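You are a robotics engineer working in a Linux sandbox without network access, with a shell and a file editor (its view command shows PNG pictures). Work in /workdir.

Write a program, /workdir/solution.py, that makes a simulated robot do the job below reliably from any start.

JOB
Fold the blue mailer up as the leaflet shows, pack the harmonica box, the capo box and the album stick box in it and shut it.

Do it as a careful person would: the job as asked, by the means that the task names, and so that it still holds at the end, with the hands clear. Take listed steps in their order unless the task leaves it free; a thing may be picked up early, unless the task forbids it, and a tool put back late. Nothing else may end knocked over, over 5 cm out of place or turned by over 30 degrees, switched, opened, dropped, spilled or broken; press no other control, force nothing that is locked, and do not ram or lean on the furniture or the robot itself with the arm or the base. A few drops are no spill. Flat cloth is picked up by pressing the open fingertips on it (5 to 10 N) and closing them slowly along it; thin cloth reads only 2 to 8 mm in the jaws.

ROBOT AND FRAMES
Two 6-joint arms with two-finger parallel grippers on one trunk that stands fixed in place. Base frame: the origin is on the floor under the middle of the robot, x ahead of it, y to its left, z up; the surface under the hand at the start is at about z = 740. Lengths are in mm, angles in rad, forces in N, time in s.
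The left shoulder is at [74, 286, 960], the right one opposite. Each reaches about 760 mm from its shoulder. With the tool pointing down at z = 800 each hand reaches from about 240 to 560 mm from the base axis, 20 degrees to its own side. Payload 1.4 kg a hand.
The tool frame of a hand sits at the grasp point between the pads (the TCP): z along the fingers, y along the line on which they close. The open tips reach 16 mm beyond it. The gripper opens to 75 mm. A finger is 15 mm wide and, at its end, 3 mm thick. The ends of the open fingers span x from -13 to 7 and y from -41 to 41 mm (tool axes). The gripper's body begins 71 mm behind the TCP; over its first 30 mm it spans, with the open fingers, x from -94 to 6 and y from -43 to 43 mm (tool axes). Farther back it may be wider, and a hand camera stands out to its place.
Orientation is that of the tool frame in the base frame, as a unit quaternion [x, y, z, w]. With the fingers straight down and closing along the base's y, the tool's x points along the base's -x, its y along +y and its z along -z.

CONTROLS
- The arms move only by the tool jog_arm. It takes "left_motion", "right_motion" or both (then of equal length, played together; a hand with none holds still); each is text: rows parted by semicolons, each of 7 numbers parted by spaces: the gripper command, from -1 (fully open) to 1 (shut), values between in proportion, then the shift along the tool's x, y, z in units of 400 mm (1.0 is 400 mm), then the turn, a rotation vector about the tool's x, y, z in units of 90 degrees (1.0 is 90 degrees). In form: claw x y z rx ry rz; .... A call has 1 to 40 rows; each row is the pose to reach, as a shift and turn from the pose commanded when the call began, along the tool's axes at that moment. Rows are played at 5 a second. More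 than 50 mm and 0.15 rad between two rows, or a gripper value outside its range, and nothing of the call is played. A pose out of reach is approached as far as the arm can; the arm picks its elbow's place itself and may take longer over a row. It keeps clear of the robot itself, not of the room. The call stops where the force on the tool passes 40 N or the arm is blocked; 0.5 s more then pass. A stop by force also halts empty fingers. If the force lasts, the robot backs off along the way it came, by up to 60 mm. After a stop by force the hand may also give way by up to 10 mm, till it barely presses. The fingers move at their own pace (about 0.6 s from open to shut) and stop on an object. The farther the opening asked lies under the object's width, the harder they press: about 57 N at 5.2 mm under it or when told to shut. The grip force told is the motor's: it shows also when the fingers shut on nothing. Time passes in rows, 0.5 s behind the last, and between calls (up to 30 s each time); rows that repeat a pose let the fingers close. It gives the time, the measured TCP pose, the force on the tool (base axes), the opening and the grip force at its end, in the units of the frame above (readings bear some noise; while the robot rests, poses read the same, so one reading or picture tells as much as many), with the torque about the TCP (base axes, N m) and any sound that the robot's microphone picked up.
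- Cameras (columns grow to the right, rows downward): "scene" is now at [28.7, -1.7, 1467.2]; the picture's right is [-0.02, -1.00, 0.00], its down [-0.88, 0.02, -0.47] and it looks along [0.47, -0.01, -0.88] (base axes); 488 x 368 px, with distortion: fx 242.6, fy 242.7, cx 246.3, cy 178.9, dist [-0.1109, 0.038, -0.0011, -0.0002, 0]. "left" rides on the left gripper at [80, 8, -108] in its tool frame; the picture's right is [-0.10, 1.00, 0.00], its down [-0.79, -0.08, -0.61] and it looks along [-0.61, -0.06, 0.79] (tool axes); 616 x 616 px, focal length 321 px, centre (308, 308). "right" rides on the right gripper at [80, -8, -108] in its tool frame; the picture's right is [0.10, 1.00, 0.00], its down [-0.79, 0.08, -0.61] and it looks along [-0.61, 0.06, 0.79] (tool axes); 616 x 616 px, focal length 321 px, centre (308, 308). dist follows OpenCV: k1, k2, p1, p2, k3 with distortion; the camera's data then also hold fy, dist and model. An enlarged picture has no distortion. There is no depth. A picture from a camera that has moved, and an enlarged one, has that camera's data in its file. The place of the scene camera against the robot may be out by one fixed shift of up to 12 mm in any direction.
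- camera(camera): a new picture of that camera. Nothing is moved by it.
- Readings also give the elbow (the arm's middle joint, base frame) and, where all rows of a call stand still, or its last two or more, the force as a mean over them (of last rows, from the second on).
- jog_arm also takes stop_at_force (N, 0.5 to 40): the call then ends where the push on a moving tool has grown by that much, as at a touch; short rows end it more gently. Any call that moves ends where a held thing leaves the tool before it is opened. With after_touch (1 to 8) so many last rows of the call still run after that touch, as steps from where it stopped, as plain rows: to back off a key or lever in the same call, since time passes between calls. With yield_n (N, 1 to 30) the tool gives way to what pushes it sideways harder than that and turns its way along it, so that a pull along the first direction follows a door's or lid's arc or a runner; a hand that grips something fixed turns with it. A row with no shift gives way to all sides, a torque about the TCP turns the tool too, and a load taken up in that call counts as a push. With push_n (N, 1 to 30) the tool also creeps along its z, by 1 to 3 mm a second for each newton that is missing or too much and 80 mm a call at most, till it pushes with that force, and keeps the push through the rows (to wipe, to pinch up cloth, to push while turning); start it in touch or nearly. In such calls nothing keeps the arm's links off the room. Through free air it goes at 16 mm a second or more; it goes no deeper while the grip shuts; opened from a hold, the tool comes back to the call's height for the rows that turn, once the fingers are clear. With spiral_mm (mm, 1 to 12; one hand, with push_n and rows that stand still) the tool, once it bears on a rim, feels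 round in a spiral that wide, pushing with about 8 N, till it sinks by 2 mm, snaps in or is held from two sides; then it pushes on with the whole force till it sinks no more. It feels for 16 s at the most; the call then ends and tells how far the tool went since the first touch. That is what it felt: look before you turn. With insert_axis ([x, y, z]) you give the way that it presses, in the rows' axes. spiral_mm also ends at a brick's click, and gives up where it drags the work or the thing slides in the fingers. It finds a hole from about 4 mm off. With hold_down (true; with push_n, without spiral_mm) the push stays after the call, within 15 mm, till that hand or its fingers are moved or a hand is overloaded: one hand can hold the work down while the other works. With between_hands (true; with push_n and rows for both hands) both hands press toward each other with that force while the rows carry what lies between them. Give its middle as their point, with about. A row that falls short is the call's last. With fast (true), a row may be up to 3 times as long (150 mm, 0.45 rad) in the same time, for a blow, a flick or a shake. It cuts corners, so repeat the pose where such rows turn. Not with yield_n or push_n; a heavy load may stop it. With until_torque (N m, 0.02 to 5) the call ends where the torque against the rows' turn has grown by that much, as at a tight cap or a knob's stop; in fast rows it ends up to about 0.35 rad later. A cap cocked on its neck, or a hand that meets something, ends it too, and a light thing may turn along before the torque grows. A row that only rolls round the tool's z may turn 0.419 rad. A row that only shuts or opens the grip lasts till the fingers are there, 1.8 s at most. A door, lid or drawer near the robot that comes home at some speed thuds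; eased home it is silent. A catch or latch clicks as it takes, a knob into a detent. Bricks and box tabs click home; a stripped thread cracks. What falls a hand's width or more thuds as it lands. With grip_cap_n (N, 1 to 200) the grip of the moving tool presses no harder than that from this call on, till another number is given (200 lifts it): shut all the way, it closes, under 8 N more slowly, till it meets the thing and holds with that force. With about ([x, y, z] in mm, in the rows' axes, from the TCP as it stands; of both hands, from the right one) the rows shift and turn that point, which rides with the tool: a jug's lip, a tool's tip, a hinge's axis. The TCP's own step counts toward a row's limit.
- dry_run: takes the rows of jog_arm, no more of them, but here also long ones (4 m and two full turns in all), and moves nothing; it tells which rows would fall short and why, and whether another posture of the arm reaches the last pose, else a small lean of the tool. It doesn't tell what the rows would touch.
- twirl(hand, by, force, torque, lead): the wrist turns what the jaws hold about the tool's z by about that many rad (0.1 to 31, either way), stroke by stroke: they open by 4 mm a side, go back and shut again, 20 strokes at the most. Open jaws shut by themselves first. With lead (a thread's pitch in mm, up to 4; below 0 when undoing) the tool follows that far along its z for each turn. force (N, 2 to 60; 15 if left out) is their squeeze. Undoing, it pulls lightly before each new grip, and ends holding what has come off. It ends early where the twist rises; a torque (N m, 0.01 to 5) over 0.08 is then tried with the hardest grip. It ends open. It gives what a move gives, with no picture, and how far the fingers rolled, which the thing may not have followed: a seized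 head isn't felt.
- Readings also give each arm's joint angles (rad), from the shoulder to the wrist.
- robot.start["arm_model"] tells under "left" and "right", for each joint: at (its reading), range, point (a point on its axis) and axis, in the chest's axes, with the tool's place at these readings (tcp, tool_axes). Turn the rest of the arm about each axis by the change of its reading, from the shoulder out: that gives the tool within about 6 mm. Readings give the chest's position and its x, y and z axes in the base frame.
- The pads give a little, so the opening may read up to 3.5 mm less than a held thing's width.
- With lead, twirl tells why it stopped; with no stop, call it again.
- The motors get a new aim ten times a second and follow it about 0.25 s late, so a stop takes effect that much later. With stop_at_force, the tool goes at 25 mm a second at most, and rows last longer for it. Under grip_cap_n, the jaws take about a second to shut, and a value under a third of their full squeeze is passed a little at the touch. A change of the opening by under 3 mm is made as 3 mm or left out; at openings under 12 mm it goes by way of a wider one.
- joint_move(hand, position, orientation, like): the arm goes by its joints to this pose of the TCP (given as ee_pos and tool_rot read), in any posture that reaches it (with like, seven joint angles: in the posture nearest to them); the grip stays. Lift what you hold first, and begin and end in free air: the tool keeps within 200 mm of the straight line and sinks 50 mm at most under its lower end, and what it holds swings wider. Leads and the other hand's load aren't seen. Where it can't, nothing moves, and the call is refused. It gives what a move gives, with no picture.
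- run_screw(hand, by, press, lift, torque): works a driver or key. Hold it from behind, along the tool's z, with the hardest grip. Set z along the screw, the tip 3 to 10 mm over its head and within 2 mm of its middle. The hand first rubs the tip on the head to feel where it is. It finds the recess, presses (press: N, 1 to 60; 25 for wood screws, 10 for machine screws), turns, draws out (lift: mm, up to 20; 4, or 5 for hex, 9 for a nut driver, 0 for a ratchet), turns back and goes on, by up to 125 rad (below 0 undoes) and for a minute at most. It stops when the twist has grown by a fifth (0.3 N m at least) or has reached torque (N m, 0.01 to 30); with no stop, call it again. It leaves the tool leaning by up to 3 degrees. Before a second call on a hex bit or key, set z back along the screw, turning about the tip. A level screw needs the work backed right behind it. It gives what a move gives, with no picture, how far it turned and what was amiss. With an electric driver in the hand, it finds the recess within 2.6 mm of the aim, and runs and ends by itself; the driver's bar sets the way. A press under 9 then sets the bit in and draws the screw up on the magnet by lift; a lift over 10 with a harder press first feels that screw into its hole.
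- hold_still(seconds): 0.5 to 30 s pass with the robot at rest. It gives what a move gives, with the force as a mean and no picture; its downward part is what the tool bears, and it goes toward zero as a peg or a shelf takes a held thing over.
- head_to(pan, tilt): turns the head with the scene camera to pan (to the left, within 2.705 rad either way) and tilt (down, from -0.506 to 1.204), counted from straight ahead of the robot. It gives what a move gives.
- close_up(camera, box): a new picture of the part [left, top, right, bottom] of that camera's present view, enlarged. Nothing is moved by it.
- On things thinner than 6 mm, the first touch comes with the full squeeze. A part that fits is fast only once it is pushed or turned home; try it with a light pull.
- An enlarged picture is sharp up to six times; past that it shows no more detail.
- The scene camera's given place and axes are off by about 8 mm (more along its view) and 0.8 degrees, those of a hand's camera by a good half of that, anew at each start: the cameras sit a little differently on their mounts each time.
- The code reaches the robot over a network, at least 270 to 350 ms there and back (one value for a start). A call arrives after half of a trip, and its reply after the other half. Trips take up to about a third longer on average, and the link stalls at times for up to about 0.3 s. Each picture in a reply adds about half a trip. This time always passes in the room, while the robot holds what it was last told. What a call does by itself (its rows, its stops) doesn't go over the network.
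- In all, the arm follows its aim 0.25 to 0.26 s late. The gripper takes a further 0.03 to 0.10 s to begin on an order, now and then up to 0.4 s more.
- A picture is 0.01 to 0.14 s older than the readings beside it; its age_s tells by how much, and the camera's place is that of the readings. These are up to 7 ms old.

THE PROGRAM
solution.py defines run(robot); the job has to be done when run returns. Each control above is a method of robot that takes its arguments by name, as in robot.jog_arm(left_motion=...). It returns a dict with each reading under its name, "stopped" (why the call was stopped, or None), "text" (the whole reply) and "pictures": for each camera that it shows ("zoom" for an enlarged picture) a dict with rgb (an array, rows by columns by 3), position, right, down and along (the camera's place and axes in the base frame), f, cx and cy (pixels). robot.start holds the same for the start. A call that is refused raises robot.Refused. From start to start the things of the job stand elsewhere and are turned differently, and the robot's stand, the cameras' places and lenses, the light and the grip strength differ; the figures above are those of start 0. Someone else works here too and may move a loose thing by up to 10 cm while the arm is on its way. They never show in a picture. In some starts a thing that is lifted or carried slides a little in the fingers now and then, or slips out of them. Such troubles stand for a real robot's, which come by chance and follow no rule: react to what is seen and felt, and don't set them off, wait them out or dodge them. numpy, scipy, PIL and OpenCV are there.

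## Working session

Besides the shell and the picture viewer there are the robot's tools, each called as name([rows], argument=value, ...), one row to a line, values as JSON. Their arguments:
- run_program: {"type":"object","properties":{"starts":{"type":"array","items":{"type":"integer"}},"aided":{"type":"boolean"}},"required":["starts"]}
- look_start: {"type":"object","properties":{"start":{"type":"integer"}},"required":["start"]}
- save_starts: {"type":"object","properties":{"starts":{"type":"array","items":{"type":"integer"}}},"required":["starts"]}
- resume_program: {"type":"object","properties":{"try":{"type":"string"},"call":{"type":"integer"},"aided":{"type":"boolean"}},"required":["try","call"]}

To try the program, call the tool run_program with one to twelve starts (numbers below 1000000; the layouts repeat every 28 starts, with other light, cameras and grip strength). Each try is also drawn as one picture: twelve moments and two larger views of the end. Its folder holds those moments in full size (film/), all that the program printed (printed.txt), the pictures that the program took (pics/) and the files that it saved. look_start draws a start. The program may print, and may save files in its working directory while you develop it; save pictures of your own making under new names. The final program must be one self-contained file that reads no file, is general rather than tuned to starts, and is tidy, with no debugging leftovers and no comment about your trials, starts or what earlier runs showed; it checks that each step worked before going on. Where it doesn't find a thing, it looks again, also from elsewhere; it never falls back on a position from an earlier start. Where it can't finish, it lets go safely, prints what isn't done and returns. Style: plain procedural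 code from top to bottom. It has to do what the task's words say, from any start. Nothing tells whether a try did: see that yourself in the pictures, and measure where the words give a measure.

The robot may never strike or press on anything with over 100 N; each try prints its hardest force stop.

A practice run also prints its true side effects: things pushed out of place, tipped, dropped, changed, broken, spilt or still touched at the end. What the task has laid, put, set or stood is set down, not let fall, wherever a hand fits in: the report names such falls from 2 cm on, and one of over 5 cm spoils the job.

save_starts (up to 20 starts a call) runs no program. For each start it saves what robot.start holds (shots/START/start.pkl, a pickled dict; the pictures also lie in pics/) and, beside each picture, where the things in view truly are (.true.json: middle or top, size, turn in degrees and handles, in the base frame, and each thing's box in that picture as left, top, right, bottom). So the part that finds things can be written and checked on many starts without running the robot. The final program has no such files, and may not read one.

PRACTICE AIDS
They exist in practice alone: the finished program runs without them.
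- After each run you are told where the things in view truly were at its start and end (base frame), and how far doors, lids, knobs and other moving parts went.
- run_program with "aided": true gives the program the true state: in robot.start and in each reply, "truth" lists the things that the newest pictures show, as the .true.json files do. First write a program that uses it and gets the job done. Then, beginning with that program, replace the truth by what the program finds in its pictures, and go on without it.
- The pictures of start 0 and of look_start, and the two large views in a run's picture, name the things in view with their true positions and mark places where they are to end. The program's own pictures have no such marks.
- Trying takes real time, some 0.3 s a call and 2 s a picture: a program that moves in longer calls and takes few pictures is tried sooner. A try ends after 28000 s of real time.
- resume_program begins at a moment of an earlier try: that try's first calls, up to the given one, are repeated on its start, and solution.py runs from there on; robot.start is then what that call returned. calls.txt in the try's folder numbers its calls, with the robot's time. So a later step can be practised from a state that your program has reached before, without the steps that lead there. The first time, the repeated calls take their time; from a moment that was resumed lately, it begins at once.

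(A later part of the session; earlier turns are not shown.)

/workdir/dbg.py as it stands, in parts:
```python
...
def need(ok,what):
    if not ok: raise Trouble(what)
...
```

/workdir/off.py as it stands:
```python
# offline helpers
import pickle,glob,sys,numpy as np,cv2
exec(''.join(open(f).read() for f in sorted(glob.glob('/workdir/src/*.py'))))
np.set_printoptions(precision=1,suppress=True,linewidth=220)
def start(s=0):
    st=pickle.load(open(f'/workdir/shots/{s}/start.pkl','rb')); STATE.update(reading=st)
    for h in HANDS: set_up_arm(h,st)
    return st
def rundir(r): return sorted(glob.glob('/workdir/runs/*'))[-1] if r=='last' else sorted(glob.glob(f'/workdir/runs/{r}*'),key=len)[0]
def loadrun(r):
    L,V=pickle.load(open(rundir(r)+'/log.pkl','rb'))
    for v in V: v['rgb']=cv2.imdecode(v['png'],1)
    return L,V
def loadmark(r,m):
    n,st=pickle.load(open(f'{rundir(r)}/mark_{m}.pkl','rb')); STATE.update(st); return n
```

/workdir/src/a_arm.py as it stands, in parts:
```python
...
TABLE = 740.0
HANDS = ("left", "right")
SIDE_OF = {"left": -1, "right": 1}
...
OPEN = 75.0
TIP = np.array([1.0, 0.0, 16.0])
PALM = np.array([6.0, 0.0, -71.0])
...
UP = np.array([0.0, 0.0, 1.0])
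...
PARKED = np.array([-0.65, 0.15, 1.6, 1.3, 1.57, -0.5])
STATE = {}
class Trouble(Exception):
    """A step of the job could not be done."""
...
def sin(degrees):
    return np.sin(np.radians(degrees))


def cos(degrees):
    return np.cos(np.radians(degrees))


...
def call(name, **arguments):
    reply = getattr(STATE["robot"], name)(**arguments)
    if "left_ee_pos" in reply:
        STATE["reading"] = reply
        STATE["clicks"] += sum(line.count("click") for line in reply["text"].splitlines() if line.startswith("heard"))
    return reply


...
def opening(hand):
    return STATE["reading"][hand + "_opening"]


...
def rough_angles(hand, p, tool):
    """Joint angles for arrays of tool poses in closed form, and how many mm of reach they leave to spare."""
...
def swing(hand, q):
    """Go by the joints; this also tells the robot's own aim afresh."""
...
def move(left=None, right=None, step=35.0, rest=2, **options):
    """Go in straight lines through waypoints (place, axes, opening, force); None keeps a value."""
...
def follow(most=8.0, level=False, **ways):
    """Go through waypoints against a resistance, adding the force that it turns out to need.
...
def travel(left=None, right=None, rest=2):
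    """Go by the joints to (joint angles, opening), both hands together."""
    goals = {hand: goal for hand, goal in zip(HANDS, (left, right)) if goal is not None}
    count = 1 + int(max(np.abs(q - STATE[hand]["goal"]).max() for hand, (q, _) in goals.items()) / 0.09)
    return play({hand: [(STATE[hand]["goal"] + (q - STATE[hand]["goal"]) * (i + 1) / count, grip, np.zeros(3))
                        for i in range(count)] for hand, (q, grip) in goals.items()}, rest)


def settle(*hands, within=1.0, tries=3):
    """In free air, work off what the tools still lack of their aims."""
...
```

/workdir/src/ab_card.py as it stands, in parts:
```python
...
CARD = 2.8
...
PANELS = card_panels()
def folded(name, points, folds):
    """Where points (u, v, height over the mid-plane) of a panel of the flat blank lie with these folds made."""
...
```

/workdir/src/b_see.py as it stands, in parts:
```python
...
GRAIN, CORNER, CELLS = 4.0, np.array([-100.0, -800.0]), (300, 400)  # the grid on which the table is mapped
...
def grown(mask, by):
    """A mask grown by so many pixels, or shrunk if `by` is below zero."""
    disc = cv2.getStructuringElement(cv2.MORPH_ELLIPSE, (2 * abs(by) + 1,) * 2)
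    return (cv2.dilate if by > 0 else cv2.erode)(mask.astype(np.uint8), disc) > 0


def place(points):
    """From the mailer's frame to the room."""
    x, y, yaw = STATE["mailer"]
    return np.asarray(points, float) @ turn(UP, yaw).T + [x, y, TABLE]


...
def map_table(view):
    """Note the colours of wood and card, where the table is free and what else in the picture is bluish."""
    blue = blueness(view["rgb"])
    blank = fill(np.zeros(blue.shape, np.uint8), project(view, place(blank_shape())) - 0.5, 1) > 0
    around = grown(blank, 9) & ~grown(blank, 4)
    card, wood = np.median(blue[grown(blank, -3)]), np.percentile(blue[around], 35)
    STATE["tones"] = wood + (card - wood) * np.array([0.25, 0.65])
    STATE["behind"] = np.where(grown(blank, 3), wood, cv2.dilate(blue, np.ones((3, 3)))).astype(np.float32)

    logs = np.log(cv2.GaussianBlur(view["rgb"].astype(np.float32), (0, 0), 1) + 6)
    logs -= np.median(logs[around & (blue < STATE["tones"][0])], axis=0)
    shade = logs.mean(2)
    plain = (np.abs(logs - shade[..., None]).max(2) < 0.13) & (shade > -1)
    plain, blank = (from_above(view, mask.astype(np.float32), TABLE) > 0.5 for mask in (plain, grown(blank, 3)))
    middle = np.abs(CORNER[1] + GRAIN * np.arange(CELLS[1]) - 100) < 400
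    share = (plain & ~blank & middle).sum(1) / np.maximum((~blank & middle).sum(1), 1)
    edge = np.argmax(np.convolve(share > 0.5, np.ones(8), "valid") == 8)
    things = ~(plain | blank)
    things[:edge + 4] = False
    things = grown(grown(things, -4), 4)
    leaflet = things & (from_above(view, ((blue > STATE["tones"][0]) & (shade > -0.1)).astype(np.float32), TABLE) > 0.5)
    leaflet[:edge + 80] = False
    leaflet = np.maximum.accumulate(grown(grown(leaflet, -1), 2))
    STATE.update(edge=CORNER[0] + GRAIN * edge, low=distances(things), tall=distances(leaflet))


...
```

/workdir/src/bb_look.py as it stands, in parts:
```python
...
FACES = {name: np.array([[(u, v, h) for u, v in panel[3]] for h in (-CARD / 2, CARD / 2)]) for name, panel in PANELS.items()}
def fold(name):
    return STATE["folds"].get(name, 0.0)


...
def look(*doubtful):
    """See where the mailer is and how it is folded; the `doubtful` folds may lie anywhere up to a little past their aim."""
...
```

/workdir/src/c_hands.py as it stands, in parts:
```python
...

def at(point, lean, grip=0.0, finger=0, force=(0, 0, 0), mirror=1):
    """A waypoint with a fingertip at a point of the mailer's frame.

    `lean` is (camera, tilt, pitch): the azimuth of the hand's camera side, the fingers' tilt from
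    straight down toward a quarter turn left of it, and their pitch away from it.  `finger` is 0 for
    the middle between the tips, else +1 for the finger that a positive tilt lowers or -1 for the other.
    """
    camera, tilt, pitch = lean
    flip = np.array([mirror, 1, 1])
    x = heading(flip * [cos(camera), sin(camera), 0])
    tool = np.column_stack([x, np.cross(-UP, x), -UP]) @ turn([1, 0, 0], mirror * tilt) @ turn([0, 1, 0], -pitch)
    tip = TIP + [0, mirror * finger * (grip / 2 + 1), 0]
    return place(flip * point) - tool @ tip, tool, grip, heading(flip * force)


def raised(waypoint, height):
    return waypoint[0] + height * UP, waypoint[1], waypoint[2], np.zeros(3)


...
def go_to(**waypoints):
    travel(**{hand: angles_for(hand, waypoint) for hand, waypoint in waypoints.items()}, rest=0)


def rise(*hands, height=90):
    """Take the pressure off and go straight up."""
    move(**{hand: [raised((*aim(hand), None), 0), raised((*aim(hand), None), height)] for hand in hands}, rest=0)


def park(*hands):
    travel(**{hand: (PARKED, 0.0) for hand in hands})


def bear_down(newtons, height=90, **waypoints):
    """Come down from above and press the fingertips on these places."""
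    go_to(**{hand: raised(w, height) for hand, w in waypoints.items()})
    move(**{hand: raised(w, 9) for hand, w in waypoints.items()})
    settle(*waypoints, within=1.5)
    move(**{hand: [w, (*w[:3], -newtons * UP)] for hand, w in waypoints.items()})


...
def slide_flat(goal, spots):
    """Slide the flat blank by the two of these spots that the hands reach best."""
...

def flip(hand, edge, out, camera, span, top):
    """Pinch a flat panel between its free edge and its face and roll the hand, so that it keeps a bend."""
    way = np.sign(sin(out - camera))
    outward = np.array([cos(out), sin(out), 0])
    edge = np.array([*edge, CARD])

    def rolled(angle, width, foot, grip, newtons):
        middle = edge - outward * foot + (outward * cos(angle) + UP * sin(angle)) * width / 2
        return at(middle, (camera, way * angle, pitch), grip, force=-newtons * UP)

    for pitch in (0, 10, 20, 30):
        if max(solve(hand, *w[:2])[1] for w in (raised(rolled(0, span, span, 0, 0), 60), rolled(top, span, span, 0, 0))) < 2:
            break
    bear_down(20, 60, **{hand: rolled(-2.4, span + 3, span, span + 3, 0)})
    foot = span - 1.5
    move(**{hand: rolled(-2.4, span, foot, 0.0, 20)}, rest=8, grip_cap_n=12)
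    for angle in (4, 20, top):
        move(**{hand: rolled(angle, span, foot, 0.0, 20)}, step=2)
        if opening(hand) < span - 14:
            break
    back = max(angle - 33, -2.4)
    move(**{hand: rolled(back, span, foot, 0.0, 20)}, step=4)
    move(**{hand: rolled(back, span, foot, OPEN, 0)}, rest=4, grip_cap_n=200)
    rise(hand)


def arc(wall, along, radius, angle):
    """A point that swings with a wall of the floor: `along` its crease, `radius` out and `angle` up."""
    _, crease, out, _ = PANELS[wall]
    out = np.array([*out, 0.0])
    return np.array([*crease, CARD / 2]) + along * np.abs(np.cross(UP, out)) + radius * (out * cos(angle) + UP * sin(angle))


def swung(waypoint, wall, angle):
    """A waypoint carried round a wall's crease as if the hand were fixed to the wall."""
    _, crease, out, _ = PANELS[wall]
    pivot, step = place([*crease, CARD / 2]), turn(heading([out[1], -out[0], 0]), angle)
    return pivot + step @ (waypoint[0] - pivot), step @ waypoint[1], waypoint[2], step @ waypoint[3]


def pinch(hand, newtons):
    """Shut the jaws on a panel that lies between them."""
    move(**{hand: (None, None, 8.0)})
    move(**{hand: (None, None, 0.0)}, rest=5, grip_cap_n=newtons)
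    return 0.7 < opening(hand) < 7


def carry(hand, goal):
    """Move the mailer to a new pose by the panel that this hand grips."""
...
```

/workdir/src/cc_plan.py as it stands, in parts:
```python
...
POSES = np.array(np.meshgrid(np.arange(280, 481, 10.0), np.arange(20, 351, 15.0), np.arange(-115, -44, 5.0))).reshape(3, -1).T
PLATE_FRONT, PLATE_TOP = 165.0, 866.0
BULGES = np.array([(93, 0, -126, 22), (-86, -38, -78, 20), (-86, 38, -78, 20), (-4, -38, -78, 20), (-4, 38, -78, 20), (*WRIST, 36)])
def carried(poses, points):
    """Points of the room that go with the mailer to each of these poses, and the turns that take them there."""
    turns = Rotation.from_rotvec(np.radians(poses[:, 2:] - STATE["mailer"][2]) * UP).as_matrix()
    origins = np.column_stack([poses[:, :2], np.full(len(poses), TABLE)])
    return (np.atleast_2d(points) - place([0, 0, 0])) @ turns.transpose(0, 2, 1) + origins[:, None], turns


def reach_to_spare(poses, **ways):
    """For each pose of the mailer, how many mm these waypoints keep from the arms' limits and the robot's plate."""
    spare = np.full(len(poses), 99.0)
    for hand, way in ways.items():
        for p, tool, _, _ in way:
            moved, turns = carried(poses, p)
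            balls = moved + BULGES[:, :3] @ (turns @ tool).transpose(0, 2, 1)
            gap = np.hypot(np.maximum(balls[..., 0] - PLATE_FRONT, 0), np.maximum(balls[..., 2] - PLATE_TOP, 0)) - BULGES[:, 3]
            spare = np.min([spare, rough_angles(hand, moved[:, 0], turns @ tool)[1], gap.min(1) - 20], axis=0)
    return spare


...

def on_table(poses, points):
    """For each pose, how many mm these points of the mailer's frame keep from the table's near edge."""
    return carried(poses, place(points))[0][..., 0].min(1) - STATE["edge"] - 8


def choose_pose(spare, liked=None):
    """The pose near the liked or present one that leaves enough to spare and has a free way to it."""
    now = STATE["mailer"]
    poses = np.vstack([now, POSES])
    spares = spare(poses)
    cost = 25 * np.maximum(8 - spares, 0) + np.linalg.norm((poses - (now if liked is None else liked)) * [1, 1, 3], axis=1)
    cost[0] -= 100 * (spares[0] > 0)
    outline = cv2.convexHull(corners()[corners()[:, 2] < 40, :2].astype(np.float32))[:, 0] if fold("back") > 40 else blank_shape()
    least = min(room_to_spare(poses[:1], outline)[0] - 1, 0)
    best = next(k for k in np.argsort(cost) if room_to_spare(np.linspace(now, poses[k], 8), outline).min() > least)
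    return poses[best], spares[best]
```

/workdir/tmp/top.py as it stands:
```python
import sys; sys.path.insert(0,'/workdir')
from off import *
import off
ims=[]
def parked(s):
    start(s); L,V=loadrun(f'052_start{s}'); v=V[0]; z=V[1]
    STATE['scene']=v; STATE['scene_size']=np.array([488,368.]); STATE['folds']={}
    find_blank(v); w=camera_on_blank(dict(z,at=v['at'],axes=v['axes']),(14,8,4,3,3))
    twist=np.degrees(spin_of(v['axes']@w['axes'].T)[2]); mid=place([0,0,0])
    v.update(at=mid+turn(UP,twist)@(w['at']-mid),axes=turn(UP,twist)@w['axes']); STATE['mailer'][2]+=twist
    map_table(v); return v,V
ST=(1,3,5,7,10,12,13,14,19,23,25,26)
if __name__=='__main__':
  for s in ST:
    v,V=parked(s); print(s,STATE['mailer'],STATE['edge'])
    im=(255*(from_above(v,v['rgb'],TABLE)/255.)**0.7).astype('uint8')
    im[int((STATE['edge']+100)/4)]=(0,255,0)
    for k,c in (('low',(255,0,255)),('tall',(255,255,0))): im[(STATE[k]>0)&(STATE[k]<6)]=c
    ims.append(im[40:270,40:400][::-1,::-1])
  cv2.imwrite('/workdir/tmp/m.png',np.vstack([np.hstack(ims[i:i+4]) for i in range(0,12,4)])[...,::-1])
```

View /workdir/tmp/m.png

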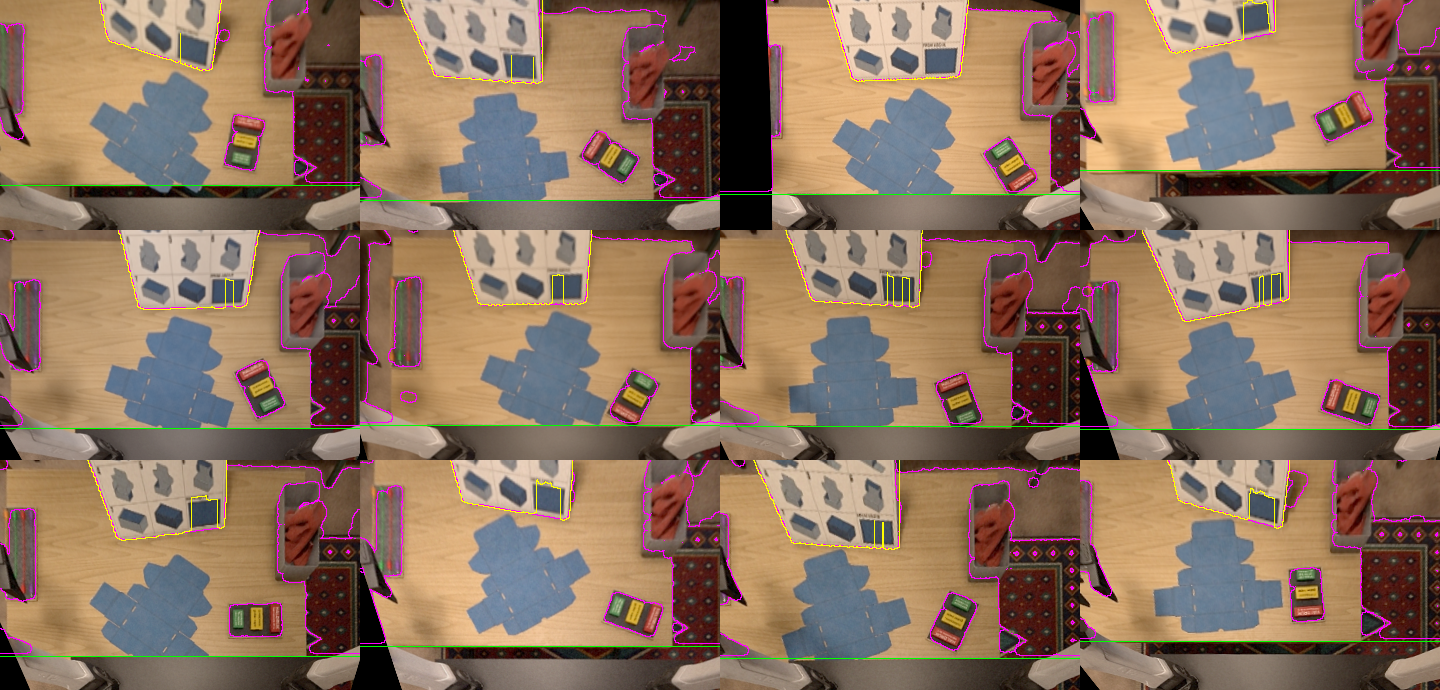

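```bash
cd /workdir; python3 - <<'EOF'
s=open('src/b_see.py').read()
s=s.replace("leaflet = np.maximum.accumulate(grown(grown(leaflet, -1), 2))","leaflet = grown(grown(np.maximum.accumulate(grown(leaflet, -1)), 14), -12)")
open('src/b_see.py','w').write(s)

s=open('src/c_hands.py').read()
a=s.index('def flip('); b=s.index('def arc(')
s=s[:a]+s[b:]
s=s.replace('''def park(*hands):
    travel(**{hand: (PARKED, 0.0) for hand in hands})
''','''def park(*hands):
    away = {hand: (PARKED, 0.0) for hand in hands if np.abs(STATE[hand]["goal"] - PARKED).max() > 0.05}
    if away:
        travel(**away)
''')
s=s.replace('''def at(point,''','''def other(hand):
    return HANDS[hand == "left"]


def at(point,''',1)
open('src/c_hands.py','w').write(s)

s=open('src/cc_plan.py').read()
a=s.index('def reach_to_spare'); b=s.index('def on_table')
s=s[:a]+'''def distance_to(things, points):
    """How far points of the room are from the "low" or the "tall" things on the table, seen from above."""
    return map_coordinates(STATE[things], np.moveaxis((points[..., :2] - CORNER) / GRAIN, -1, 0), order=1, mode="nearest")


def reach_to_spare(poses, **ways):
    """For each pose of the mailer, how many mm these waypoints keep from the arms' limits, the robot and other things."""
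    spares = []
    for hand, way in ways.items():
        for p, tool, grip, _ in way:
            moved, turns = carried(poses, p)
            q, reach = rough_angles(hand, moved[:, 0], turns @ tool)
            shape = np.vstack([[(1, s * grip / 2, 12, 4) for s in (-1, 1)], BULGES, BULGES[-1]])
            balls = moved + shape[:, :3] @ (turns @ tool).transpose(0, 2, 1)
            azimuth, pitch = SIDE_OF[hand] * q[:, 0], q[:, 1:4].sum(1)
            balls[:, -1] += 68 * np.column_stack([-np.cos(pitch) * np.cos(azimuth), -np.cos(pitch) * np.sin(azimuth), np.sin(pitch)])
            plate = np.hypot(np.maximum(balls[..., 0] - PLATE_FRONT, 0), np.maximum(balls[..., 2] - PLATE_TOP, 0)) - 20
            low = np.maximum(distance_to("low", balls) - 5, balls[..., 2] - TABLE - 32)
            tall = distance_to("tall", balls) - 10 + 0.2 * (balls[..., 2] - TABLE)
            spares += [reach, (np.min([plate, low, tall], axis=0) - shape[:, 3]).min(1)]
    return np.min(spares, axis=0)


def room_to_spare(poses):
    """For each pose, how many mm the mailer itself keeps from other things."""
    points = np.vstack([folded(name, np.linspace(FACES[name][0], np.roll(FACES[name][0], -1, 0), 3).reshape(-1, 3), STATE["folds"])
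                        for name in PANELS])
    moved = carried(poses, place(points))[0]
    return np.where(points[:, 2] < 40, distance_to("low", moved), distance_to("tall", moved)).min(1) - 8


'''+s[b:]
a=s.index('def choose_pose')
s=s[:a]+'''def choose_pose(needs, liked=None):
    """A pose near the liked or present one that has a free way to it and leaves most to spare for all these needs."""
    now = STATE["mailer"]
    poses = np.vstack([now, POSES])
    spares = np.min([need(poses) for need in (room_to_spare, *needs)], axis=0)
    cost = 25 * np.maximum(8 - spares, 0) + np.linalg.norm((poses - (now if liked is None else liked)) * [1, 1, 3], axis=1)
    cost[0] -= (40 + 25 * max(8 - spares[0], 0)) * (spares[0] > 0)
    least = min(room_to_spare(poses[:1])[0] - 1, 0)
    best = next(k for k in np.argsort(cost) if room_to_spare(np.linspace(now, poses[k], 8)).min() > least)
    return poses[best], spares[best]
'''
open('src/cc_plan.py','w').write(s)
EOF
cat > src/d_fold.py <<'EOF'


# ---------------------------------------------------------------- first bends

# Panels that get a first bend, so that a finger fits under them: free edge, way out, camera side, span, roll.
FLIPS = {
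    "front": ((50, -131.8), -90, 180, 72, 44),
    "left inner": ((-253.3, 0), 180, -90, 68, 48),
    "left wing": ((-155, 198), 180, -90, 61, 48),
    "right inner": ((253.3, 0), 0, -90, 68, 48),
}
SLIDE_SPOTS = np.array([(u, v, CARD) for u, v in (
    (-160, -35), (-160, 35), (-70, 0), (0, 0), (70, 0), (160, -35), (160, 35), (-70, 100), (70, 100), (-65, 200), (65, 200))])


def rolled(name, pitch, angle, grip=0.0, newtons=0.0, wider=0.0):
    """One fingertip on a flat panel near its crease and the other at its free edge, rolled up about the first."""
    edge, out, camera, span, _ = FLIPS[name]
    outward = np.array([cos(out), sin(out), 0])
    middle = [*edge, CARD] - outward * (span - 1.5 + wider / 2) + (outward * cos(angle) + UP * sin(angle)) * (span + wider) / 2
    return at(middle, (camera, np.sign(sin(out - camera)) * angle, pitch), grip, force=-newtons * UP)


def ways_to_loosen(poses, name):
    """For each hand and pitch, what a first bend leaves to spare at these poses."""
    edge, out, _, span, top = FLIPS[name]
    table = on_table(poses, [(edge[0] + 5 * cos(out), edge[1] + 5 * sin(out), 0)])
    return {(hand, pitch): np.minimum(table, reach_to_spare(poses, **{hand: [
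        raised(rolled(name, pitch, 0, span), 60), rolled(name, pitch, 0, span), rolled(name, pitch, top, span)]}))
        for pitch in (0, 10, 20, 30) for hand in HANDS}


def loosen(name):
    """Pinch a flat panel between its free edge and its face and roll the hand, so that it keeps a bend."""
    spares = ways_to_loosen(STATE["mailer"][None], name)
    hand, pitch = max(spares, key=lambda way: min(spares[way][0], 25) - 0.3 * way[1])
    span, top = FLIPS[name][3:]
    park(other(hand))
    bear_down(20, 60, **{hand: rolled(name, pitch, -2.4, span + 3, 0, 3)})
    move(**{hand: rolled(name, pitch, -2.4, 0, 20)}, rest=8, grip_cap_n=12)
    for angle in (4, 20, top):
        move(**{hand: rolled(name, pitch, angle, 0, 20)}, step=2)
        if opening(hand) < span - 14:
            break
    back = max(angle - 33, -2.4)
    move(**{hand: rolled(name, pitch, back, 0, 20)}, step=4)
    move(**{hand: rolled(name, pitch, back, OPEN)}, rest=4, grip_cap_n=200)
    rise(hand)
    park(hand)
    STATE["folds"][name] = 14


# ---------------------------------------------------------------- front and back walls

def under_wing(u, z, angle=0.0):
    """The left hand's lower finger under the lid's left wing, with the back wall at this angle."""
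    push = (0.5, 0, min(angle, 30) / 20) if angle else (0, 0, 0)
    return swung(at((u, 199, z), (-90, 60, 12), 40, 1, push), "back", angle)


def behind_lid(u, radius, angle, newtons=0.0, down=0.0):
    """The left hand's shut fingertips on the outside of the lid, with the back wall at this angle."""
    normal = np.array([0, -sin(angle), cos(angle)])
    return at(arc("back", u, radius, angle) - 5 * normal, (-90, 55, np.interp(angle, [55, 95], [15, 0])),
              force=newtons * normal - down * UP)


def on_floor(late):
    """The right hand holding the floor down, early or late in the back wall's swing."""
    return at((68, -28, CARD), (30, 45, 22)) if late else at((35, 0, CARD), (225, -48, 0))


def spare_for_back_wall(poses):
    return reach_to_spare(poses, right=[on_floor(False), raised(on_floor(False), 90), on_floor(True)], left=[
        under_wing(-200, 70), under_wing(-180, 5), under_wing(-98, 2, 60), behind_lid(-190, 135, 10), behind_lid(-65, 90, 150)])


def start_back_wall(top):
    """Lift the lid by its left wing till the back wall keeps a bend."""
    go_to(left=under_wing(-200, 70))
    bear_down(15, right=on_floor(False))
    move(left=under_wing(-180, 7))
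    settle("left")
    move(left=[under_wing(-175, 3), under_wing(-122, 3)], step=12)
    follow(2, left=[under_wing(np.interp(angle, [8, 24], [-116, -98]), 2, angle) for angle in np.linspace(8, top, 7)])
    call("hold_still", seconds=3)
    move(left=[raised(under_wing(u, 2, angle), 0) for u, angle in ((-105, 45), (-115, 30), (-125, 22), (-195, 22))])
    STATE["folds"]["back"] = 24


def push_back_wall(start, end):
    return [behind_lid(np.interp(angle, [50, 100], [-82, -65]), np.interp(angle, [50, 95], [135, 95]), angle,
                       np.interp(angle, [start, start + 25], [0.5, 2.5]))
            for angle in np.linspace(start, end, 2 + int((end - start) / 13))]


def raise_back_wall(top):
    """Fold the back wall far over, so that it springs back to upright."""
    start = fold("back")
    if start < 42:
        if not STATE["right"]["force"].any():
            go_to(left=behind_lid(-195, 135, start + 10))
            bear_down(15, right=on_floor(False))
        low = max(start - 14, 6)
        move(left=[behind_lid(-190, 135, low), behind_lid(-82, 135, low)], step=15)
        follow(3, left=push_back_wall(start, 92))
        call("hold_still", seconds=3)
        move(left=[behind_lid(-72, 105, 70), behind_lid(-80, 120, 50), behind_lid(-82, 130, 33)])
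        STATE["folds"]["back"] = start = 48
    else:
        go_to(left=behind_lid(-220, 120, start))
        move(left=[behind_lid(-195, 120, start - 16), behind_lid(-82, 120, start - 16)], step=20)
    if STATE["right"]["force"].any():
        rise("right", height=50)
    bear_down(15, 60, right=on_floor(True))
    follow(3, left=push_back_wall(start, 122))
    move(right=[on_floor(True), at((72, -34, 12), (30, 45, 22)), at((190, -110, 50), (30, 45, 22))], rest=0)
    follow(9, left=[behind_lid(-65, 90, angle, 1.5, down)
                    for angle, down in zip(np.r_[np.linspace(129, top, 5), top, top], (2, 2.5, 3, 4, 4, 4, 4))])
    call("hold_still", seconds=8)
    move(left=[behind_lid(-65, 90, 130, 2), behind_lid(-65, 95, 108), behind_lid(-65, 100, 76), behind_lid(-200, 110, 72)], step=15)
    park(*HANDS)
    STATE["folds"]["back"] = 88


def at_side(hand, u, z, tilt, pitch, grip, force=(0, 0, 0), v=12):
    """The outer finger at a side of the mailer."""
    return at((u, v, z), (-90, -tilt, pitch), grip, -1, force, SIDE_OF[hand])


def spare_for_inner_wall(poses, hand):
    return reach_to_spare(poses, **{hand: [at_side(hand, u, z, 52, 8, 40, v=-4) for u, z in ((275, 70), (262, 5), (235, 5))]})


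def slip_under_inner_wall(hand, v):
    go_to(**{hand: at_side(hand, 275, 70, 52, 8, 40, v=v)})
    move(**{hand: at_side(hand, 262, 8, 52, 8, 40, v=v)})
    settle(hand)
    move(**{hand: [at_side(hand, u, 5, 52, 8, 40, v=v) for u in (262, 236)]}, step=10)


def carry_by_side(goal):
    """Move the mailer by a loosened inner wall."""
    hand = max(HANDS, key=lambda h: min(spare_for_inner_wall(np.array([STATE["mailer"], goal]), h).min(), 10) + SIDE_OF[h])
    slip_under_inner_wall(hand, 0)
    move(**{hand: at((183.2 + 52 * cos(34), 0, 1.4 + 52 * sin(34)), (-90, -52, 8), 20, mirror=SIDE_OF[hand])})
    if pinch(hand, 20):
        carry(hand, goal)
    move(**{hand: (None, None, 30.0)}, rest=3, grip_cap_n=200)
    move(**{hand: [at_side(hand, 256, 44, 52, 8, 30, v=0), at_side(hand, 268, 80, 52, 8, 30, v=0)]})
    park(hand)


def under_front_wall(point, angle=0.0, newtons=0.0):
    return at(point, (-8, np.interp(angle, [50, 110], [30, 55]), 32), np.interp(angle, [60, 110], [45, 28]), 1,
              newtons * np.array([0, sin(angle), cos(angle)]))


def before_front_wall(angle, newtons=0.0, radius=None):
    """The right hand's lower finger on the outside of the front wall."""
    return under_front_wall(arc("front", 52, radius or np.interp(angle, [0, 30, 100], [63, 58, 54]), angle), angle, newtons)


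def spare_for_front_wall(poses):
    left = [at(point, (180, 0, 28)) for point in ((-110, -40, 130), (-40, 17, CARD))]
    right = [at((72, -140, 100), (0, 10, 32), 45, 1), under_front_wall((52, -140, 5)), before_front_wall(76, 0, 98), before_front_wall(140)]
    return reach_to_spare(poses, left=left, right=right)


def raise_front_wall(top):
    """With the left hand holding the floor down, fold the front wall far over."""
    lean, start = (180, 0, 28), fold("front")
    go_to(left=at((-110, -40, 130), lean))
    move(left=at((-40, 0, 100), lean), rest=0)
    bear_down(22, 60, left=at((-40, 17, CARD), lean))
    go_to(right=at((72, -140, 100), (0, 10, 32), 45, 1))
    if start < 35:
        move(right=under_front_wall((52, -140, 7)))
        settle("right")
        move(right=[under_front_wall((52, v, 5)) for v in (-140, -122)], step=8)
    else:
        move(right=[before_front_wall(start - 20, 0, 100), before_front_wall(start - 20)], step=15)
    angles = np.r_[np.arange(max(start - 2, 12), top - 4, 12), top, top]
    follow(right=[before_front_wall(angle, min((angle - start + 14) / 14, 4)) for angle in angles])
    call("hold_still", seconds=8)
    move(right=[before_front_wall(125, 2), before_front_wall(110, 1), before_front_wall(90), before_front_wall(76),
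                before_front_wall(76, 0, 98), at((150, -100, 100), (0, 10, 40)), at((220, -80, 100), (0, 10, 40))])
    move(left=[at(point, lean) for point in ((-40, 17, CARD), (-45, 0, 60), (-60, -15, 110), (-170, -40, 130))])
    park(*HANDS)
    STATE["folds"]["front"] = 82


# ---------------------------------------------------------------- holding the mailer by its front wall

def on_front_wall(hand, angle, radius, grip):
    return at(arc("front", -55, radius, angle), (180, angle - 90, 28), grip, mirror=-SIDE_OF[hand])


def spare_for_hold(poses, hand):
    return reach_to_spare(poses, **{hand: [on_front_wall(hand, 84, 135, 40), on_front_wall(hand, 91, 42, 0)]})


def press_down(hand):
    move(**{hand: (None, None, None, -10 * UP)})


def take_hold(hand):
    """Grip the front wall, stand it upright and hold the mailer down by it."""
    for _ in range(3):
        look()
        angle = fold("front")
        go_to(**{hand: on_front_wall(hand, angle, 135, 40)})
        move(**{hand: on_front_wall(hand, angle, 100, 40)})
        settle(hand, within=2)
        move(**{hand: on_front_wall(hand, angle, 42, 40)}, step=20)
        settle(hand, within=1.5)
        if pinch(hand, 200):
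            move(**{hand: on_front_wall(hand, 91, 42, 0)})
            STATE["folds"]["front"], STATE["holder"] = 90, hand
            return press_down(hand)
        move(**{hand: on_front_wall(hand, angle, 135, 40)})
        park(hand)
    raise Trouble("the front wall could not be gripped")


def let_hold_go():
    hand = STATE.pop("holder", None)
    if hand:
        move(**{hand: (None, None, None, np.zeros(3))}, rest=0)
        move(**{hand: (None, None, 36.0)}, rest=3)
        move(**{hand: [on_front_wall(hand, 88, 105, 36), on_front_wall(hand, 80, 140, 36)]}, rest=0)
        park(hand)


def hold_for(worker, need, liked):
    """Have the other hand hold the mailer where this one has the room that it needs."""
    hand = other(worker)
    park(worker)
    if STATE.get("holder") != hand:
        let_hold_go()
        take_hold(hand)
    look()
    goal = choose_pose([need, lambda poses: spare_for_hold(poses, hand)], liked)[0]
    if (goal != STATE["mailer"]).any():
        carry(hand, goal)
        press_down(hand)
        look()


# ---------------------------------------------------------------- ears and sides

def on_ear(hand, end, angle, radius=46, newtons=0.0, lift=0):
    """The shut fingertips on the outside of an ear, near its foot so that its wall does not give way instead."""
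    side, way, name = SIDE_OF[hand], -1 if end == "front" else 1, f"{hand} {end} ear"
    lean = (-90, -np.interp(angle, [20, 90, 140], [45, 55, 54]),
            np.interp(angle, [0, 40, 90, 140], [20, 32, 39, 46] if way > 0 else [18, 22, 22, 18]))
    spot = [side * (100 + radius), way * 76, -np.interp(angle, [20, 90], [8, 3])]
    u, v, z = folded(name, spot, {**STATE["folds"], name: angle})
    return at((side * u, v, max(z, 10) + lift), lean, force=newtons * np.array([-sin(angle), -way * cos(angle), 0]), mirror=side)


def spare_for_ears(poses, hand):
    return reach_to_spare(poses, **{hand: [on_ear(hand, end, *stage) for end in ("front", "back")
                                           for stage in ((-8, 85, 0, 50), (-12, 60), (60,), (140,))]})


def fold_ear(hand, end, top):
    start = fold(f"{hand} {end} ear")
    go_to(**{hand: on_ear(hand, end, start - 8, 85, 0, 50)})
    move(**{hand: [on_ear(hand, end, start - 10, 75, 0, 6), on_ear(hand, end, start - 17, 48)]})
    settle(hand)
    angles = np.r_[np.arange(start + 5, top - 5, 14), top, top]
    follow(4, **{hand: [on_ear(hand, end, angle, 46, min((angle - start) / 10, 3)) for angle in angles]})
    call("hold_still", seconds=7)
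    move(**{hand: [*(on_ear(hand, end, *stage) for stage in ((110, 45, 2), (90,), (70,), (55, 52, 0, 10))),
                   at((190, 0, 70), (-90, -52, 20), mirror=SIDE_OF[hand])]})
    park(hand)
    STATE["folds"][f"{hand} {end} ear"] = 85


def behind_wing(u, angle, newtons=0.0):
    return at(folded("lid", (u, 196, -4), {"back": angle}), (-90, -55, 18), force=(0, -newtons, 0))


def right_back_wall():
    """Draw the back wall upright by the lid's right wing; handling leaves it leaning back."""
    start = min(fold("back"), 86) - 12
    go_to(right=behind_wing(215, 95))
    move(right=[behind_wing(195, start), behind_wing(132, start)])
    follow(3, right=[behind_wing(132, angle, newtons) for angle, newtons in ((start + 10, 0.2), (88, 0.4), (95, 0.6), (98, 0.6))])
    call("hold_still", seconds=4)
    move(right=behind_wing(132, 80), step=4)
    move(right=[behind_wing(132, 74), behind_wing(195, 74), behind_wing(205, 100)])
    park("right")
    STATE["folds"]["back"] = 87


def lifting_side(hand, angle, newtons=0.0):
    u, _, z = arc("right outer", 0, 131, angle)
    return at_side(hand, u, z, 52, np.interp(angle, [10, 70], [8, 35]), 40, newtons * np.array([-sin(angle), 0, cos(angle)]),
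                   np.interp(angle, [10, 70], [-8, -20]))


def spare_for_side(poses, hand):
    way = [lifting_side(hand, 56), lifting_side(hand, 108), at_side(hand, 215, 62, 55, 27, 55), at_side(hand, 106, 15, 0, 42, 14)]
    if hand == "right":
        way += [behind_wing(215, 95), behind_wing(195, 70), behind_wing(132, 70)]
    return np.minimum(spare_for_inner_wall(poses, hand), reach_to_spare(poses, **{hand: way}))


def raise_side(hand):
    """Lift a side by its inner wall till the outer wall has passed upright."""
    slip_under_inner_wall(hand, -8)
    move(**{hand: [lifting_side(hand, angle, min(angle / 30, 1.2)) for angle in (14, 28, 42, 56, 70, 84, 96, 108)]}, step=12)
    call("hold_still", seconds=3)
    move(**{hand: [*(lifting_side(hand, angle) for angle in (90, 70, 58)), at_side(hand, 215, 115, 52, 27, 40, v=-15),
                   at_side(hand, 250, 90, 55, 27, 55)]})
    park(hand)
    STATE["folds"][hand + " outer"] = 55


def insist(hand, waypoint, **options):
    """Make a move, and once more if it is cut short."""
    return move(**{hand: waypoint}, **options) or move(**{hand: waypoint}, **options)


def roll_side(hand):
    """Roll the inner wall over between the jaws and press it home with the palm; True if its tabs click."""
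    go_to(**{hand: at_side(hand, 250, 90, 55, 27, 55)})
    move(**{hand: at_side(hand, 215, 62, 55, 27, 55)}, rest=0)
    move(**{hand: [at_side(hand, u, 62, 55, 30, 55, (-newtons, 0, 0)) for u, newtons in ((170, 0), (150, 1), (130, 1.5), (116, 2), (108, 2))]},
         step=12)
    follow(4, **{hand: [at_side(hand, 107, z, tilt, pitch, grip, (-1.5, 0, -1))
                        for z, tilt, pitch, grip in ((60, 42, 33, 58), (56, 30, 36, 58), (48, 24, 40, 58), (38, 24, 42, 58), (30, 24, 42, 56))]})
    STATE["clicks"] = 0
    for z, tilt, grip in ((29, 20, 44), (28, 15, 34), (26, 11, 27), (24, 6, 19), (22, 1, 14)):
        insist(hand, at_side(hand, 106, z, tilt, 42, grip), rest=3, step=3)
    STATE[hand]["presses with"] = PALM
    for z, newtons, grip in ((17, 6, 13), (16, 15, 13), (15.5, 24, 13), (15.5, 24, 0), (15.5, 24, 15), (15.5, 24, 9), (15.5, 24, 13),
                             (15.5, 24, 0), (15.5, 24, 17), (15.5, 24, 11)):
        if STATE["clicks"] < 2:
            insist(hand, at_side(hand, 106, z, 0, 42, grip, (0, 0.3 * newtons, -newtons)), step=5, rest=10)
    insist(hand, at_side(hand, 106, 22, 0, 42, 16), rest=4)
    STATE[hand]["presses with"] = TIP
    move(**{hand: at_side(hand, 122, 30, 0, 42, 45)})
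    rise(hand, height=70)
    move(**{hand: at_side(hand, 220, 110, 0, 25, 60)}, rest=0)
    park(hand)
    return STATE["clicks"] >= 2
EOF
cat > src/g_main.py <<'EOF'


# ---------------------------------------------------------------- the job

WORK_AT = {"right": np.array([420.0, 170.0, -85.0]), "left": np.array([435.0, 90.0, -92.0])}


def give_first_bends():
    """Loosen the panels that are lifted later, sliding the blank to where the hands reach them."""
    needs = {name: lambda poses, name=name: np.max(list(ways_to_loosen(poses, name).values()), axis=0) for name in FLIPS}
    needs["back"] = lambda poses: np.minimum(spare_for_back_wall(poses), np.maximum(*(spare_for_inner_wall(poses, h) for h in HANDS)))
    slid = 0
    for _ in range(20):
        look(*(name for name in FLIPS if fold(name)))
        left = [name for name in FLIPS if fold(name) < 9]
        ready = [name for name in left if needs[name](STATE["mailer"][None])[0] > 0]
        for jobs in filter(None, (left + ["back"], ready, left, left[:1] + ["back"], left[:1])):
            goal, spare = choose_pose([needs[job] for job in jobs])
            if spare > 0:
                break
        if np.abs((goal - STATE["mailer"]) * [1, 1, 3]).max() > 8 and slid < 3:
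            slide_flat(goal, SLIDE_SPOTS)
            park(*HANDS)
            slid += 1
        elif not left:
            return
        else:
            loosen(jobs[0])
            slid = 0
    raise Trouble("the panels did not keep a first bend")


def overbent(name, aim, least, step, most):
    """Fold with `step`, farther each time, till the fold keeps at least this angle."""
    for top in np.minimum(aim + np.arange(3) * 7, most):
        step(top)
        look(name)
        if fold(name) >= least:
            return
    if fold(name) < least - 8:
        raise Trouble(f"the {name} fold does not stay")


def stand_back_wall(top):
    if fold("back") < 15:
        start_back_wall(60)
    raise_back_wall(top)


def fold_walls():
    overbent("back", 150, 78, stand_back_wall, 156)
    for _ in range(3):
        goal = choose_pose([spare_for_front_wall, *(lambda poses, h=h: spare_for_hold(poses, h) for h in HANDS)], WORK_AT["right"])[0]
        if (goal == STATE["mailer"]).all():
            break
        carry_by_side(goal)
        look()
    overbent("front", 140, 76, raise_front_wall, 150)


def fold_ears(hand):
    for end in ("back", "front"):
        def step(top):
            hold_for(hand, lambda poses: spare_for_ears(poses, hand), WORK_AT[hand])
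            fold_ear(hand, end, top)

        overbent(f"{hand} {end} ear", 140, 79, step, 150)


def lock_side(hand):
    for _ in range(3):
        hold_for(hand, lambda poses: spare_for_side(poses, hand), WORK_AT[hand])
        if hand == "right":
            right_back_wall()
        if fold(hand + " outer") < 30:
            raise_side(hand)
            look(hand + " outer")
        if roll_side(hand):
            STATE["folds"].update({f"{hand} {part}": 90 for part in ("front ear", "back ear", "outer", "top", "inner")})
            return
        raise Trouble("no click")
    raise Trouble(f"the {hand} side's tabs did not click home")
EOF
cat > tmp/pl.py <<'EOF'
import sys,time; sys.path.insert(0,'/workdir'); sys.path.insert(0,'/workdir/tmp')
from top import *
import off
G=off.__dict__
out=[]
P=lambda m:'(%.0f,%.0f,%.0f)'%(m[0],m[1],m[2]+90)
def sf(goal,spots): STATE['mailer']=goal.copy(); out.append('slide'+P(goal))
def lo(name):
    spares = ways_to_loosen(STATE["mailer"][None], name)
    hand, pitch = max(spares, key=lambda way: min(spares[way][0], 25) - 0.3 * way[1])
    out.append(f"{name[0]+name.split()[-1][0]}:{hand[0]}{pitch}:{spares[hand,pitch][0]:.0f}"); STATE['folds'][name]=14
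G.update(slide_flat=sf,loosen=lo,look=lambda *a:None,park=lambda *a:None)
def plan(s):
    parked(s); out.clear(); out.append(P(STATE['mailer'])); t=time.time()
    give_first_bends(); out.append('back:%.0f'%spare_for_back_wall(STATE['mailer'][None])[0])
    STATE['folds'].update(back=88)
    def ch(tag,needs,liked):
        g,sp=choose_pose(needs,liked); STATE['mailer']=g; out.append(f'{tag}{P(g)}:{sp:.0f}')
    ch('| front',[spare_for_front_wall, *(lambda poses, h=h: spare_for_hold(poses, h) for h in HANDS)], WORK_AT["right"]); STATE['folds'].update(front=90)
    for h,f in (('left',spare_for_ears),('right',spare_for_ears),('right',spare_for_side),('left',spare_for_side)):
        ch(h[0]+f.__name__[10:],[lambda p:f(p,h),lambda p:spare_for_hold(p,other(h))],WORK_AT[h])
        if f is spare_for_side: STATE["folds"].update({f"{h} {part}": 90 for part in ("front ear", "back ear", "outer", "top", "inner")})
    return f'{s} '+' '.join(out)+' %.0fs'%(time.time()-t)
from multiprocessing import Pool
with Pool(2) as p:
    for r in p.imap(plan,ST): print(r)
EOF
OMP_NUM_THREADS=1 python3 tmp/pl.py
```

```text
1 (388,196,-33) slide(420,140,15) ff:l20:35 li:l0:61 lw:l30:23 ri:r30:20 back:16 | front(420,140,15):12 lears(450,140,5):9 rears(450,140,5):4 rside(420,245,5):12 lside(440,95,0):29 11s
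3 (288,220,7) lw:l0:36 ri:l0:3 slide(320,215,25) ff:l0:11 slide(320,215,0) li:l0:21 slide(330,215,10) back:-24 | front(430,170,5):16 lears(470,110,10):10 rears(430,185,0):12 rside(440,170,10):13 lside(440,95,0):29 19s
5 (320,104,-32) li:l0:89 lw:l20:36 slide(330,110,20) ff:l0:11 ri:r10:48 slide(340,110,5) back:-4 | front(430,170,5):16 lears(430,95,0):12 rears(420,170,5):23 rside(420,170,5):52 lside(430,95,0):32 16s
7 (452,196,16) slide(430,140,15) ff:l20:7 li:l0:57 lw:l30:14 ri:r30:34 back:8 | front(430,140,15):25 lears(440,110,-5):9 rears(420,170,5):23 rside(410,215,10):10 lside(430,95,0):32 11s
10 (312,120,-17) li:l0:48 lw:l20:61 slide(330,125,15) ff:l0:9 ri:r10:22 slide(340,125,10) back:-5 | front(430,170,5):16 lears(430,110,0):8 rears(420,170,5):23 rside(420,170,10):19 lside(440,95,0):29 16s
12 (336,60,-21) slide(360,65,0) ff:l20:19 li:l0:61 lw:l30:36 ri:r10:29 back:8 | front(430,170,5):16 lears(430,95,0):12 rears(420,170,5):23 rside(420,170,5):46 lside(440,95,0):29 11s
13 (316,264,4) slide(360,215,15) ff:l0:23 li:l0:10 lw:l20:58 ri:l0:31 back:0 | front(430,170,5):16 lears(450,95,5):11 rears(450,95,5):1 rside(420,170,5):9 lside(430,95,0):32 11s
14 (292,192,17) lw:l10:58 ri:l0:28 slide(340,95,10) ff:l0:11 li:l0:8 slide(340,95,5) back:-4 | front(430,170,5):16 lears(440,95,0):22 rears(420,170,5):23 rside(420,170,5):46 lside(430,95,0):32 16s
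19 (300,200,-35) li:l0:77 lw:l10:36 slide(340,185,10) ff:l0:11 ri:l0:37 slide(350,185,10) back:5 | front(430,170,5):16 lears(450,95,5):13 rears(420,170,5):13 rside(420,170,5):15 lside(440,95,0):29 16s
23 (452,124,29) slide(430,140,15) ff:l20:27 li:l0:56 lw:l30:13 ri:r30:45 back:8 | front(430,140,15):25 lears(440,95,0):22 rears(420,170,5):23 rside(420,170,5):12 lside(430,95,0):32 11s
25 (300,292,17) lw:l10:44 ri:l0:36 slide(320,305,30) ff:l0:11 slide(300,320,-5) li:l0:10 slide(300,260,15) back:-36 | front(430,185,5):16 lears(480,125,10):19 rears(480,125,10):4 rside(440,170,10):12 lside(430,95,0):32 18s
26 (424,244,4) ff:l30:16 li:l0:85 lw:l30:56 ri:l10:29 slide(410,215,20) back:-2 | front(410,215,20):1 lears(440,230,0):14 rears(440,230,0):2 rside(340,320,15):5 lside(430,95,0):26 15s
```

```bash
cd /workdir; cat > tmp/pl2.py <<'EOF'
import sys,time; sys.path.insert(0,'/workdir'); sys.path.insert(0,'/workdir/tmp')
from top import *
import off
G=off.__dict__
def ways():
    return dict(hold0=('right',on_floor(False)),hold0r=('right',raised(on_floor(False),90)),hold1=('right',on_floor(True)),uw70=('left',under_wing(-200,70)),uw5=('left',under_wing(-180,5)),uw60=('left',under_wing(-98,2,60)),bl10=('left',behind_lid(-190,135,10)),bl120=('left',behind_lid(-65,95,122)),bl150=('left',behind_lid(-65,90,150)),blout=('left',behind_lid(-200,110,72)),
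      iwR=('right',at_side('right',262,5,52,8,40,v=-4)),iwL=('left',at_side('left',262,5,52,8,40,v=-4)))
for s,ps in ((3,[(330,215,10),(300,215,0),(310,215,-10),(330,215,25)]),(25,[(300,260,15),(300,300,0),(320,305,30),(290,290,-15)]),(5,[(340,110,5),(330,110,20)]),(26,[(410,215,20),(424,244,4)])):
    parked(s)
    for p in ps:
        STATE['mailer']=np.array(p,float)-[0,0,90]; M=STATE['mailer'][None]
        print(s,p,'room %.0f'%room_to_spare(M)[0],' '.join('%s:%.0f/%.0f'%(k,reach_to_spare(M,**{h:[w]})[0],rough_angles(h,w[0][None],w[1][None])[1][0]) for k,(h,w) in ways().items()))
EOF
python3 tmp/pl2.py
```

```text
3 (330, 215, 10) room 1 hold0:-7/66 hold0r:29/66 hold1:-5/110 uw70:-24/-24 uw5:12/12 uw60:15/15 bl10:30/30 bl120:27/88 bl150:-15/89 blout:15/15 iwR:-3/98 iwL:-42/43
3 (300, 215, 0) room 33 hold0:-42/34 hold0r:20/34 hold1:-46/132 uw70:-45/-45 uw5:-20/-20 uw60:-1/-1 bl10:9/9 bl120:27/63 bl150:-15/83 blout:-12/-12 iwR:-22/76 iwL:-22/19
3 (310, 215, -10) room 21 hold0:-42/9 hold0r:9/9 hold1:-48/148 uw70:-66/-66 uw5:-53/-53 uw60:2/2 bl10:-37/-37 bl120:35/35 bl150:28/55 blout:-70/-70 iwR:-42/40 iwL:-16/-16
3 (330, 215, 25) room 12 hold0:15/102 hold0r:42/102 hold1:27/68 uw70:63/63 uw5:39/66 uw60:-0/-0 bl10:55/77 bl120:1/81 bl150:-36/81 blout:14/60 iwR:23/63 iwL:-42/81
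25 (300, 260, 15) room 11 hold0:-30/67 hold0r:21/67 hold1:-25/108 uw70:-30/-30 uw5:14/14 uw60:-1/-1 bl10:33/33 bl120:-0/75 bl150:-36/96 blout:3/3 iwR:-3/101 iwL:-42/30
25 (300, 300, 0) room 14 hold0:-42/26 hold0r:20/26 hold1:-46/130 uw70:-78/-78 uw5:-65/-65 uw60:-61/-61 bl10:-51/-51 bl120:18/18 bl150:-15/37 blout:-81/-81 iwR:-22/101 iwL:-46/-46
25 (320, 305, 30) room 8 hold0:14/67 hold0r:42/67 hold1:30/69 uw70:-4/-4 uw5:15/28 uw60:8/8 bl10:20/45 bl120:-2/90 bl150:-36/92 blout:9/17 iwR:7/7 iwL:-56/43
25 (290, 290, -15) room 21 hold0:-42/-19 hold0r:-19/-19 hold1:-48/106 uw70:-104/-104 uw5:-90/-90 uw60:-93/-93 bl10:-78/-78 bl120:-3/-3 bl150:15/15 blout:-88/-88 iwR:-42/48 iwL:-75/-75
5 (340, 110, 5) room 1 hold0:-2/74 hold0r:31/74 hold1:-4/78 uw70:39/39 uw5:48/50 uw60:12/12 bl10:60/68 bl120:48/80 bl150:10/80 blout:68/68 iwR:3/89 iwL:-12/90
5 (330, 110, 20) room 12 hold0:7/110 hold0r:37/110 hold1:15/62 uw70:58/66 uw5:49/66 uw60:-37/-37 bl10:52/79 bl120:7/73 bl150:-36/51 blout:28/80 iwR:46/88 iwL:-42/98
26 (410, 215, 20) room -0 hold0:57/100 hold0r:83/100 hold1:20/65 uw70:-2/-2 uw5:9/9 uw60:31/31 bl10:27/27 bl120:74/81 bl150:39/81 blout:49/49 iwR:-3/24 iwL:-25/77
26 (424, 244, 4) room 15 hold0:65/65 hold0r:65/65 hold1:42/109 uw70:-118/-118 uw5:-107/-107 uw60:14/14 bl10:-88/-88 bl120:30/30 bl150:54/54 blout:-48/-48 iwR:-3/106 iwL:-32/-32
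```

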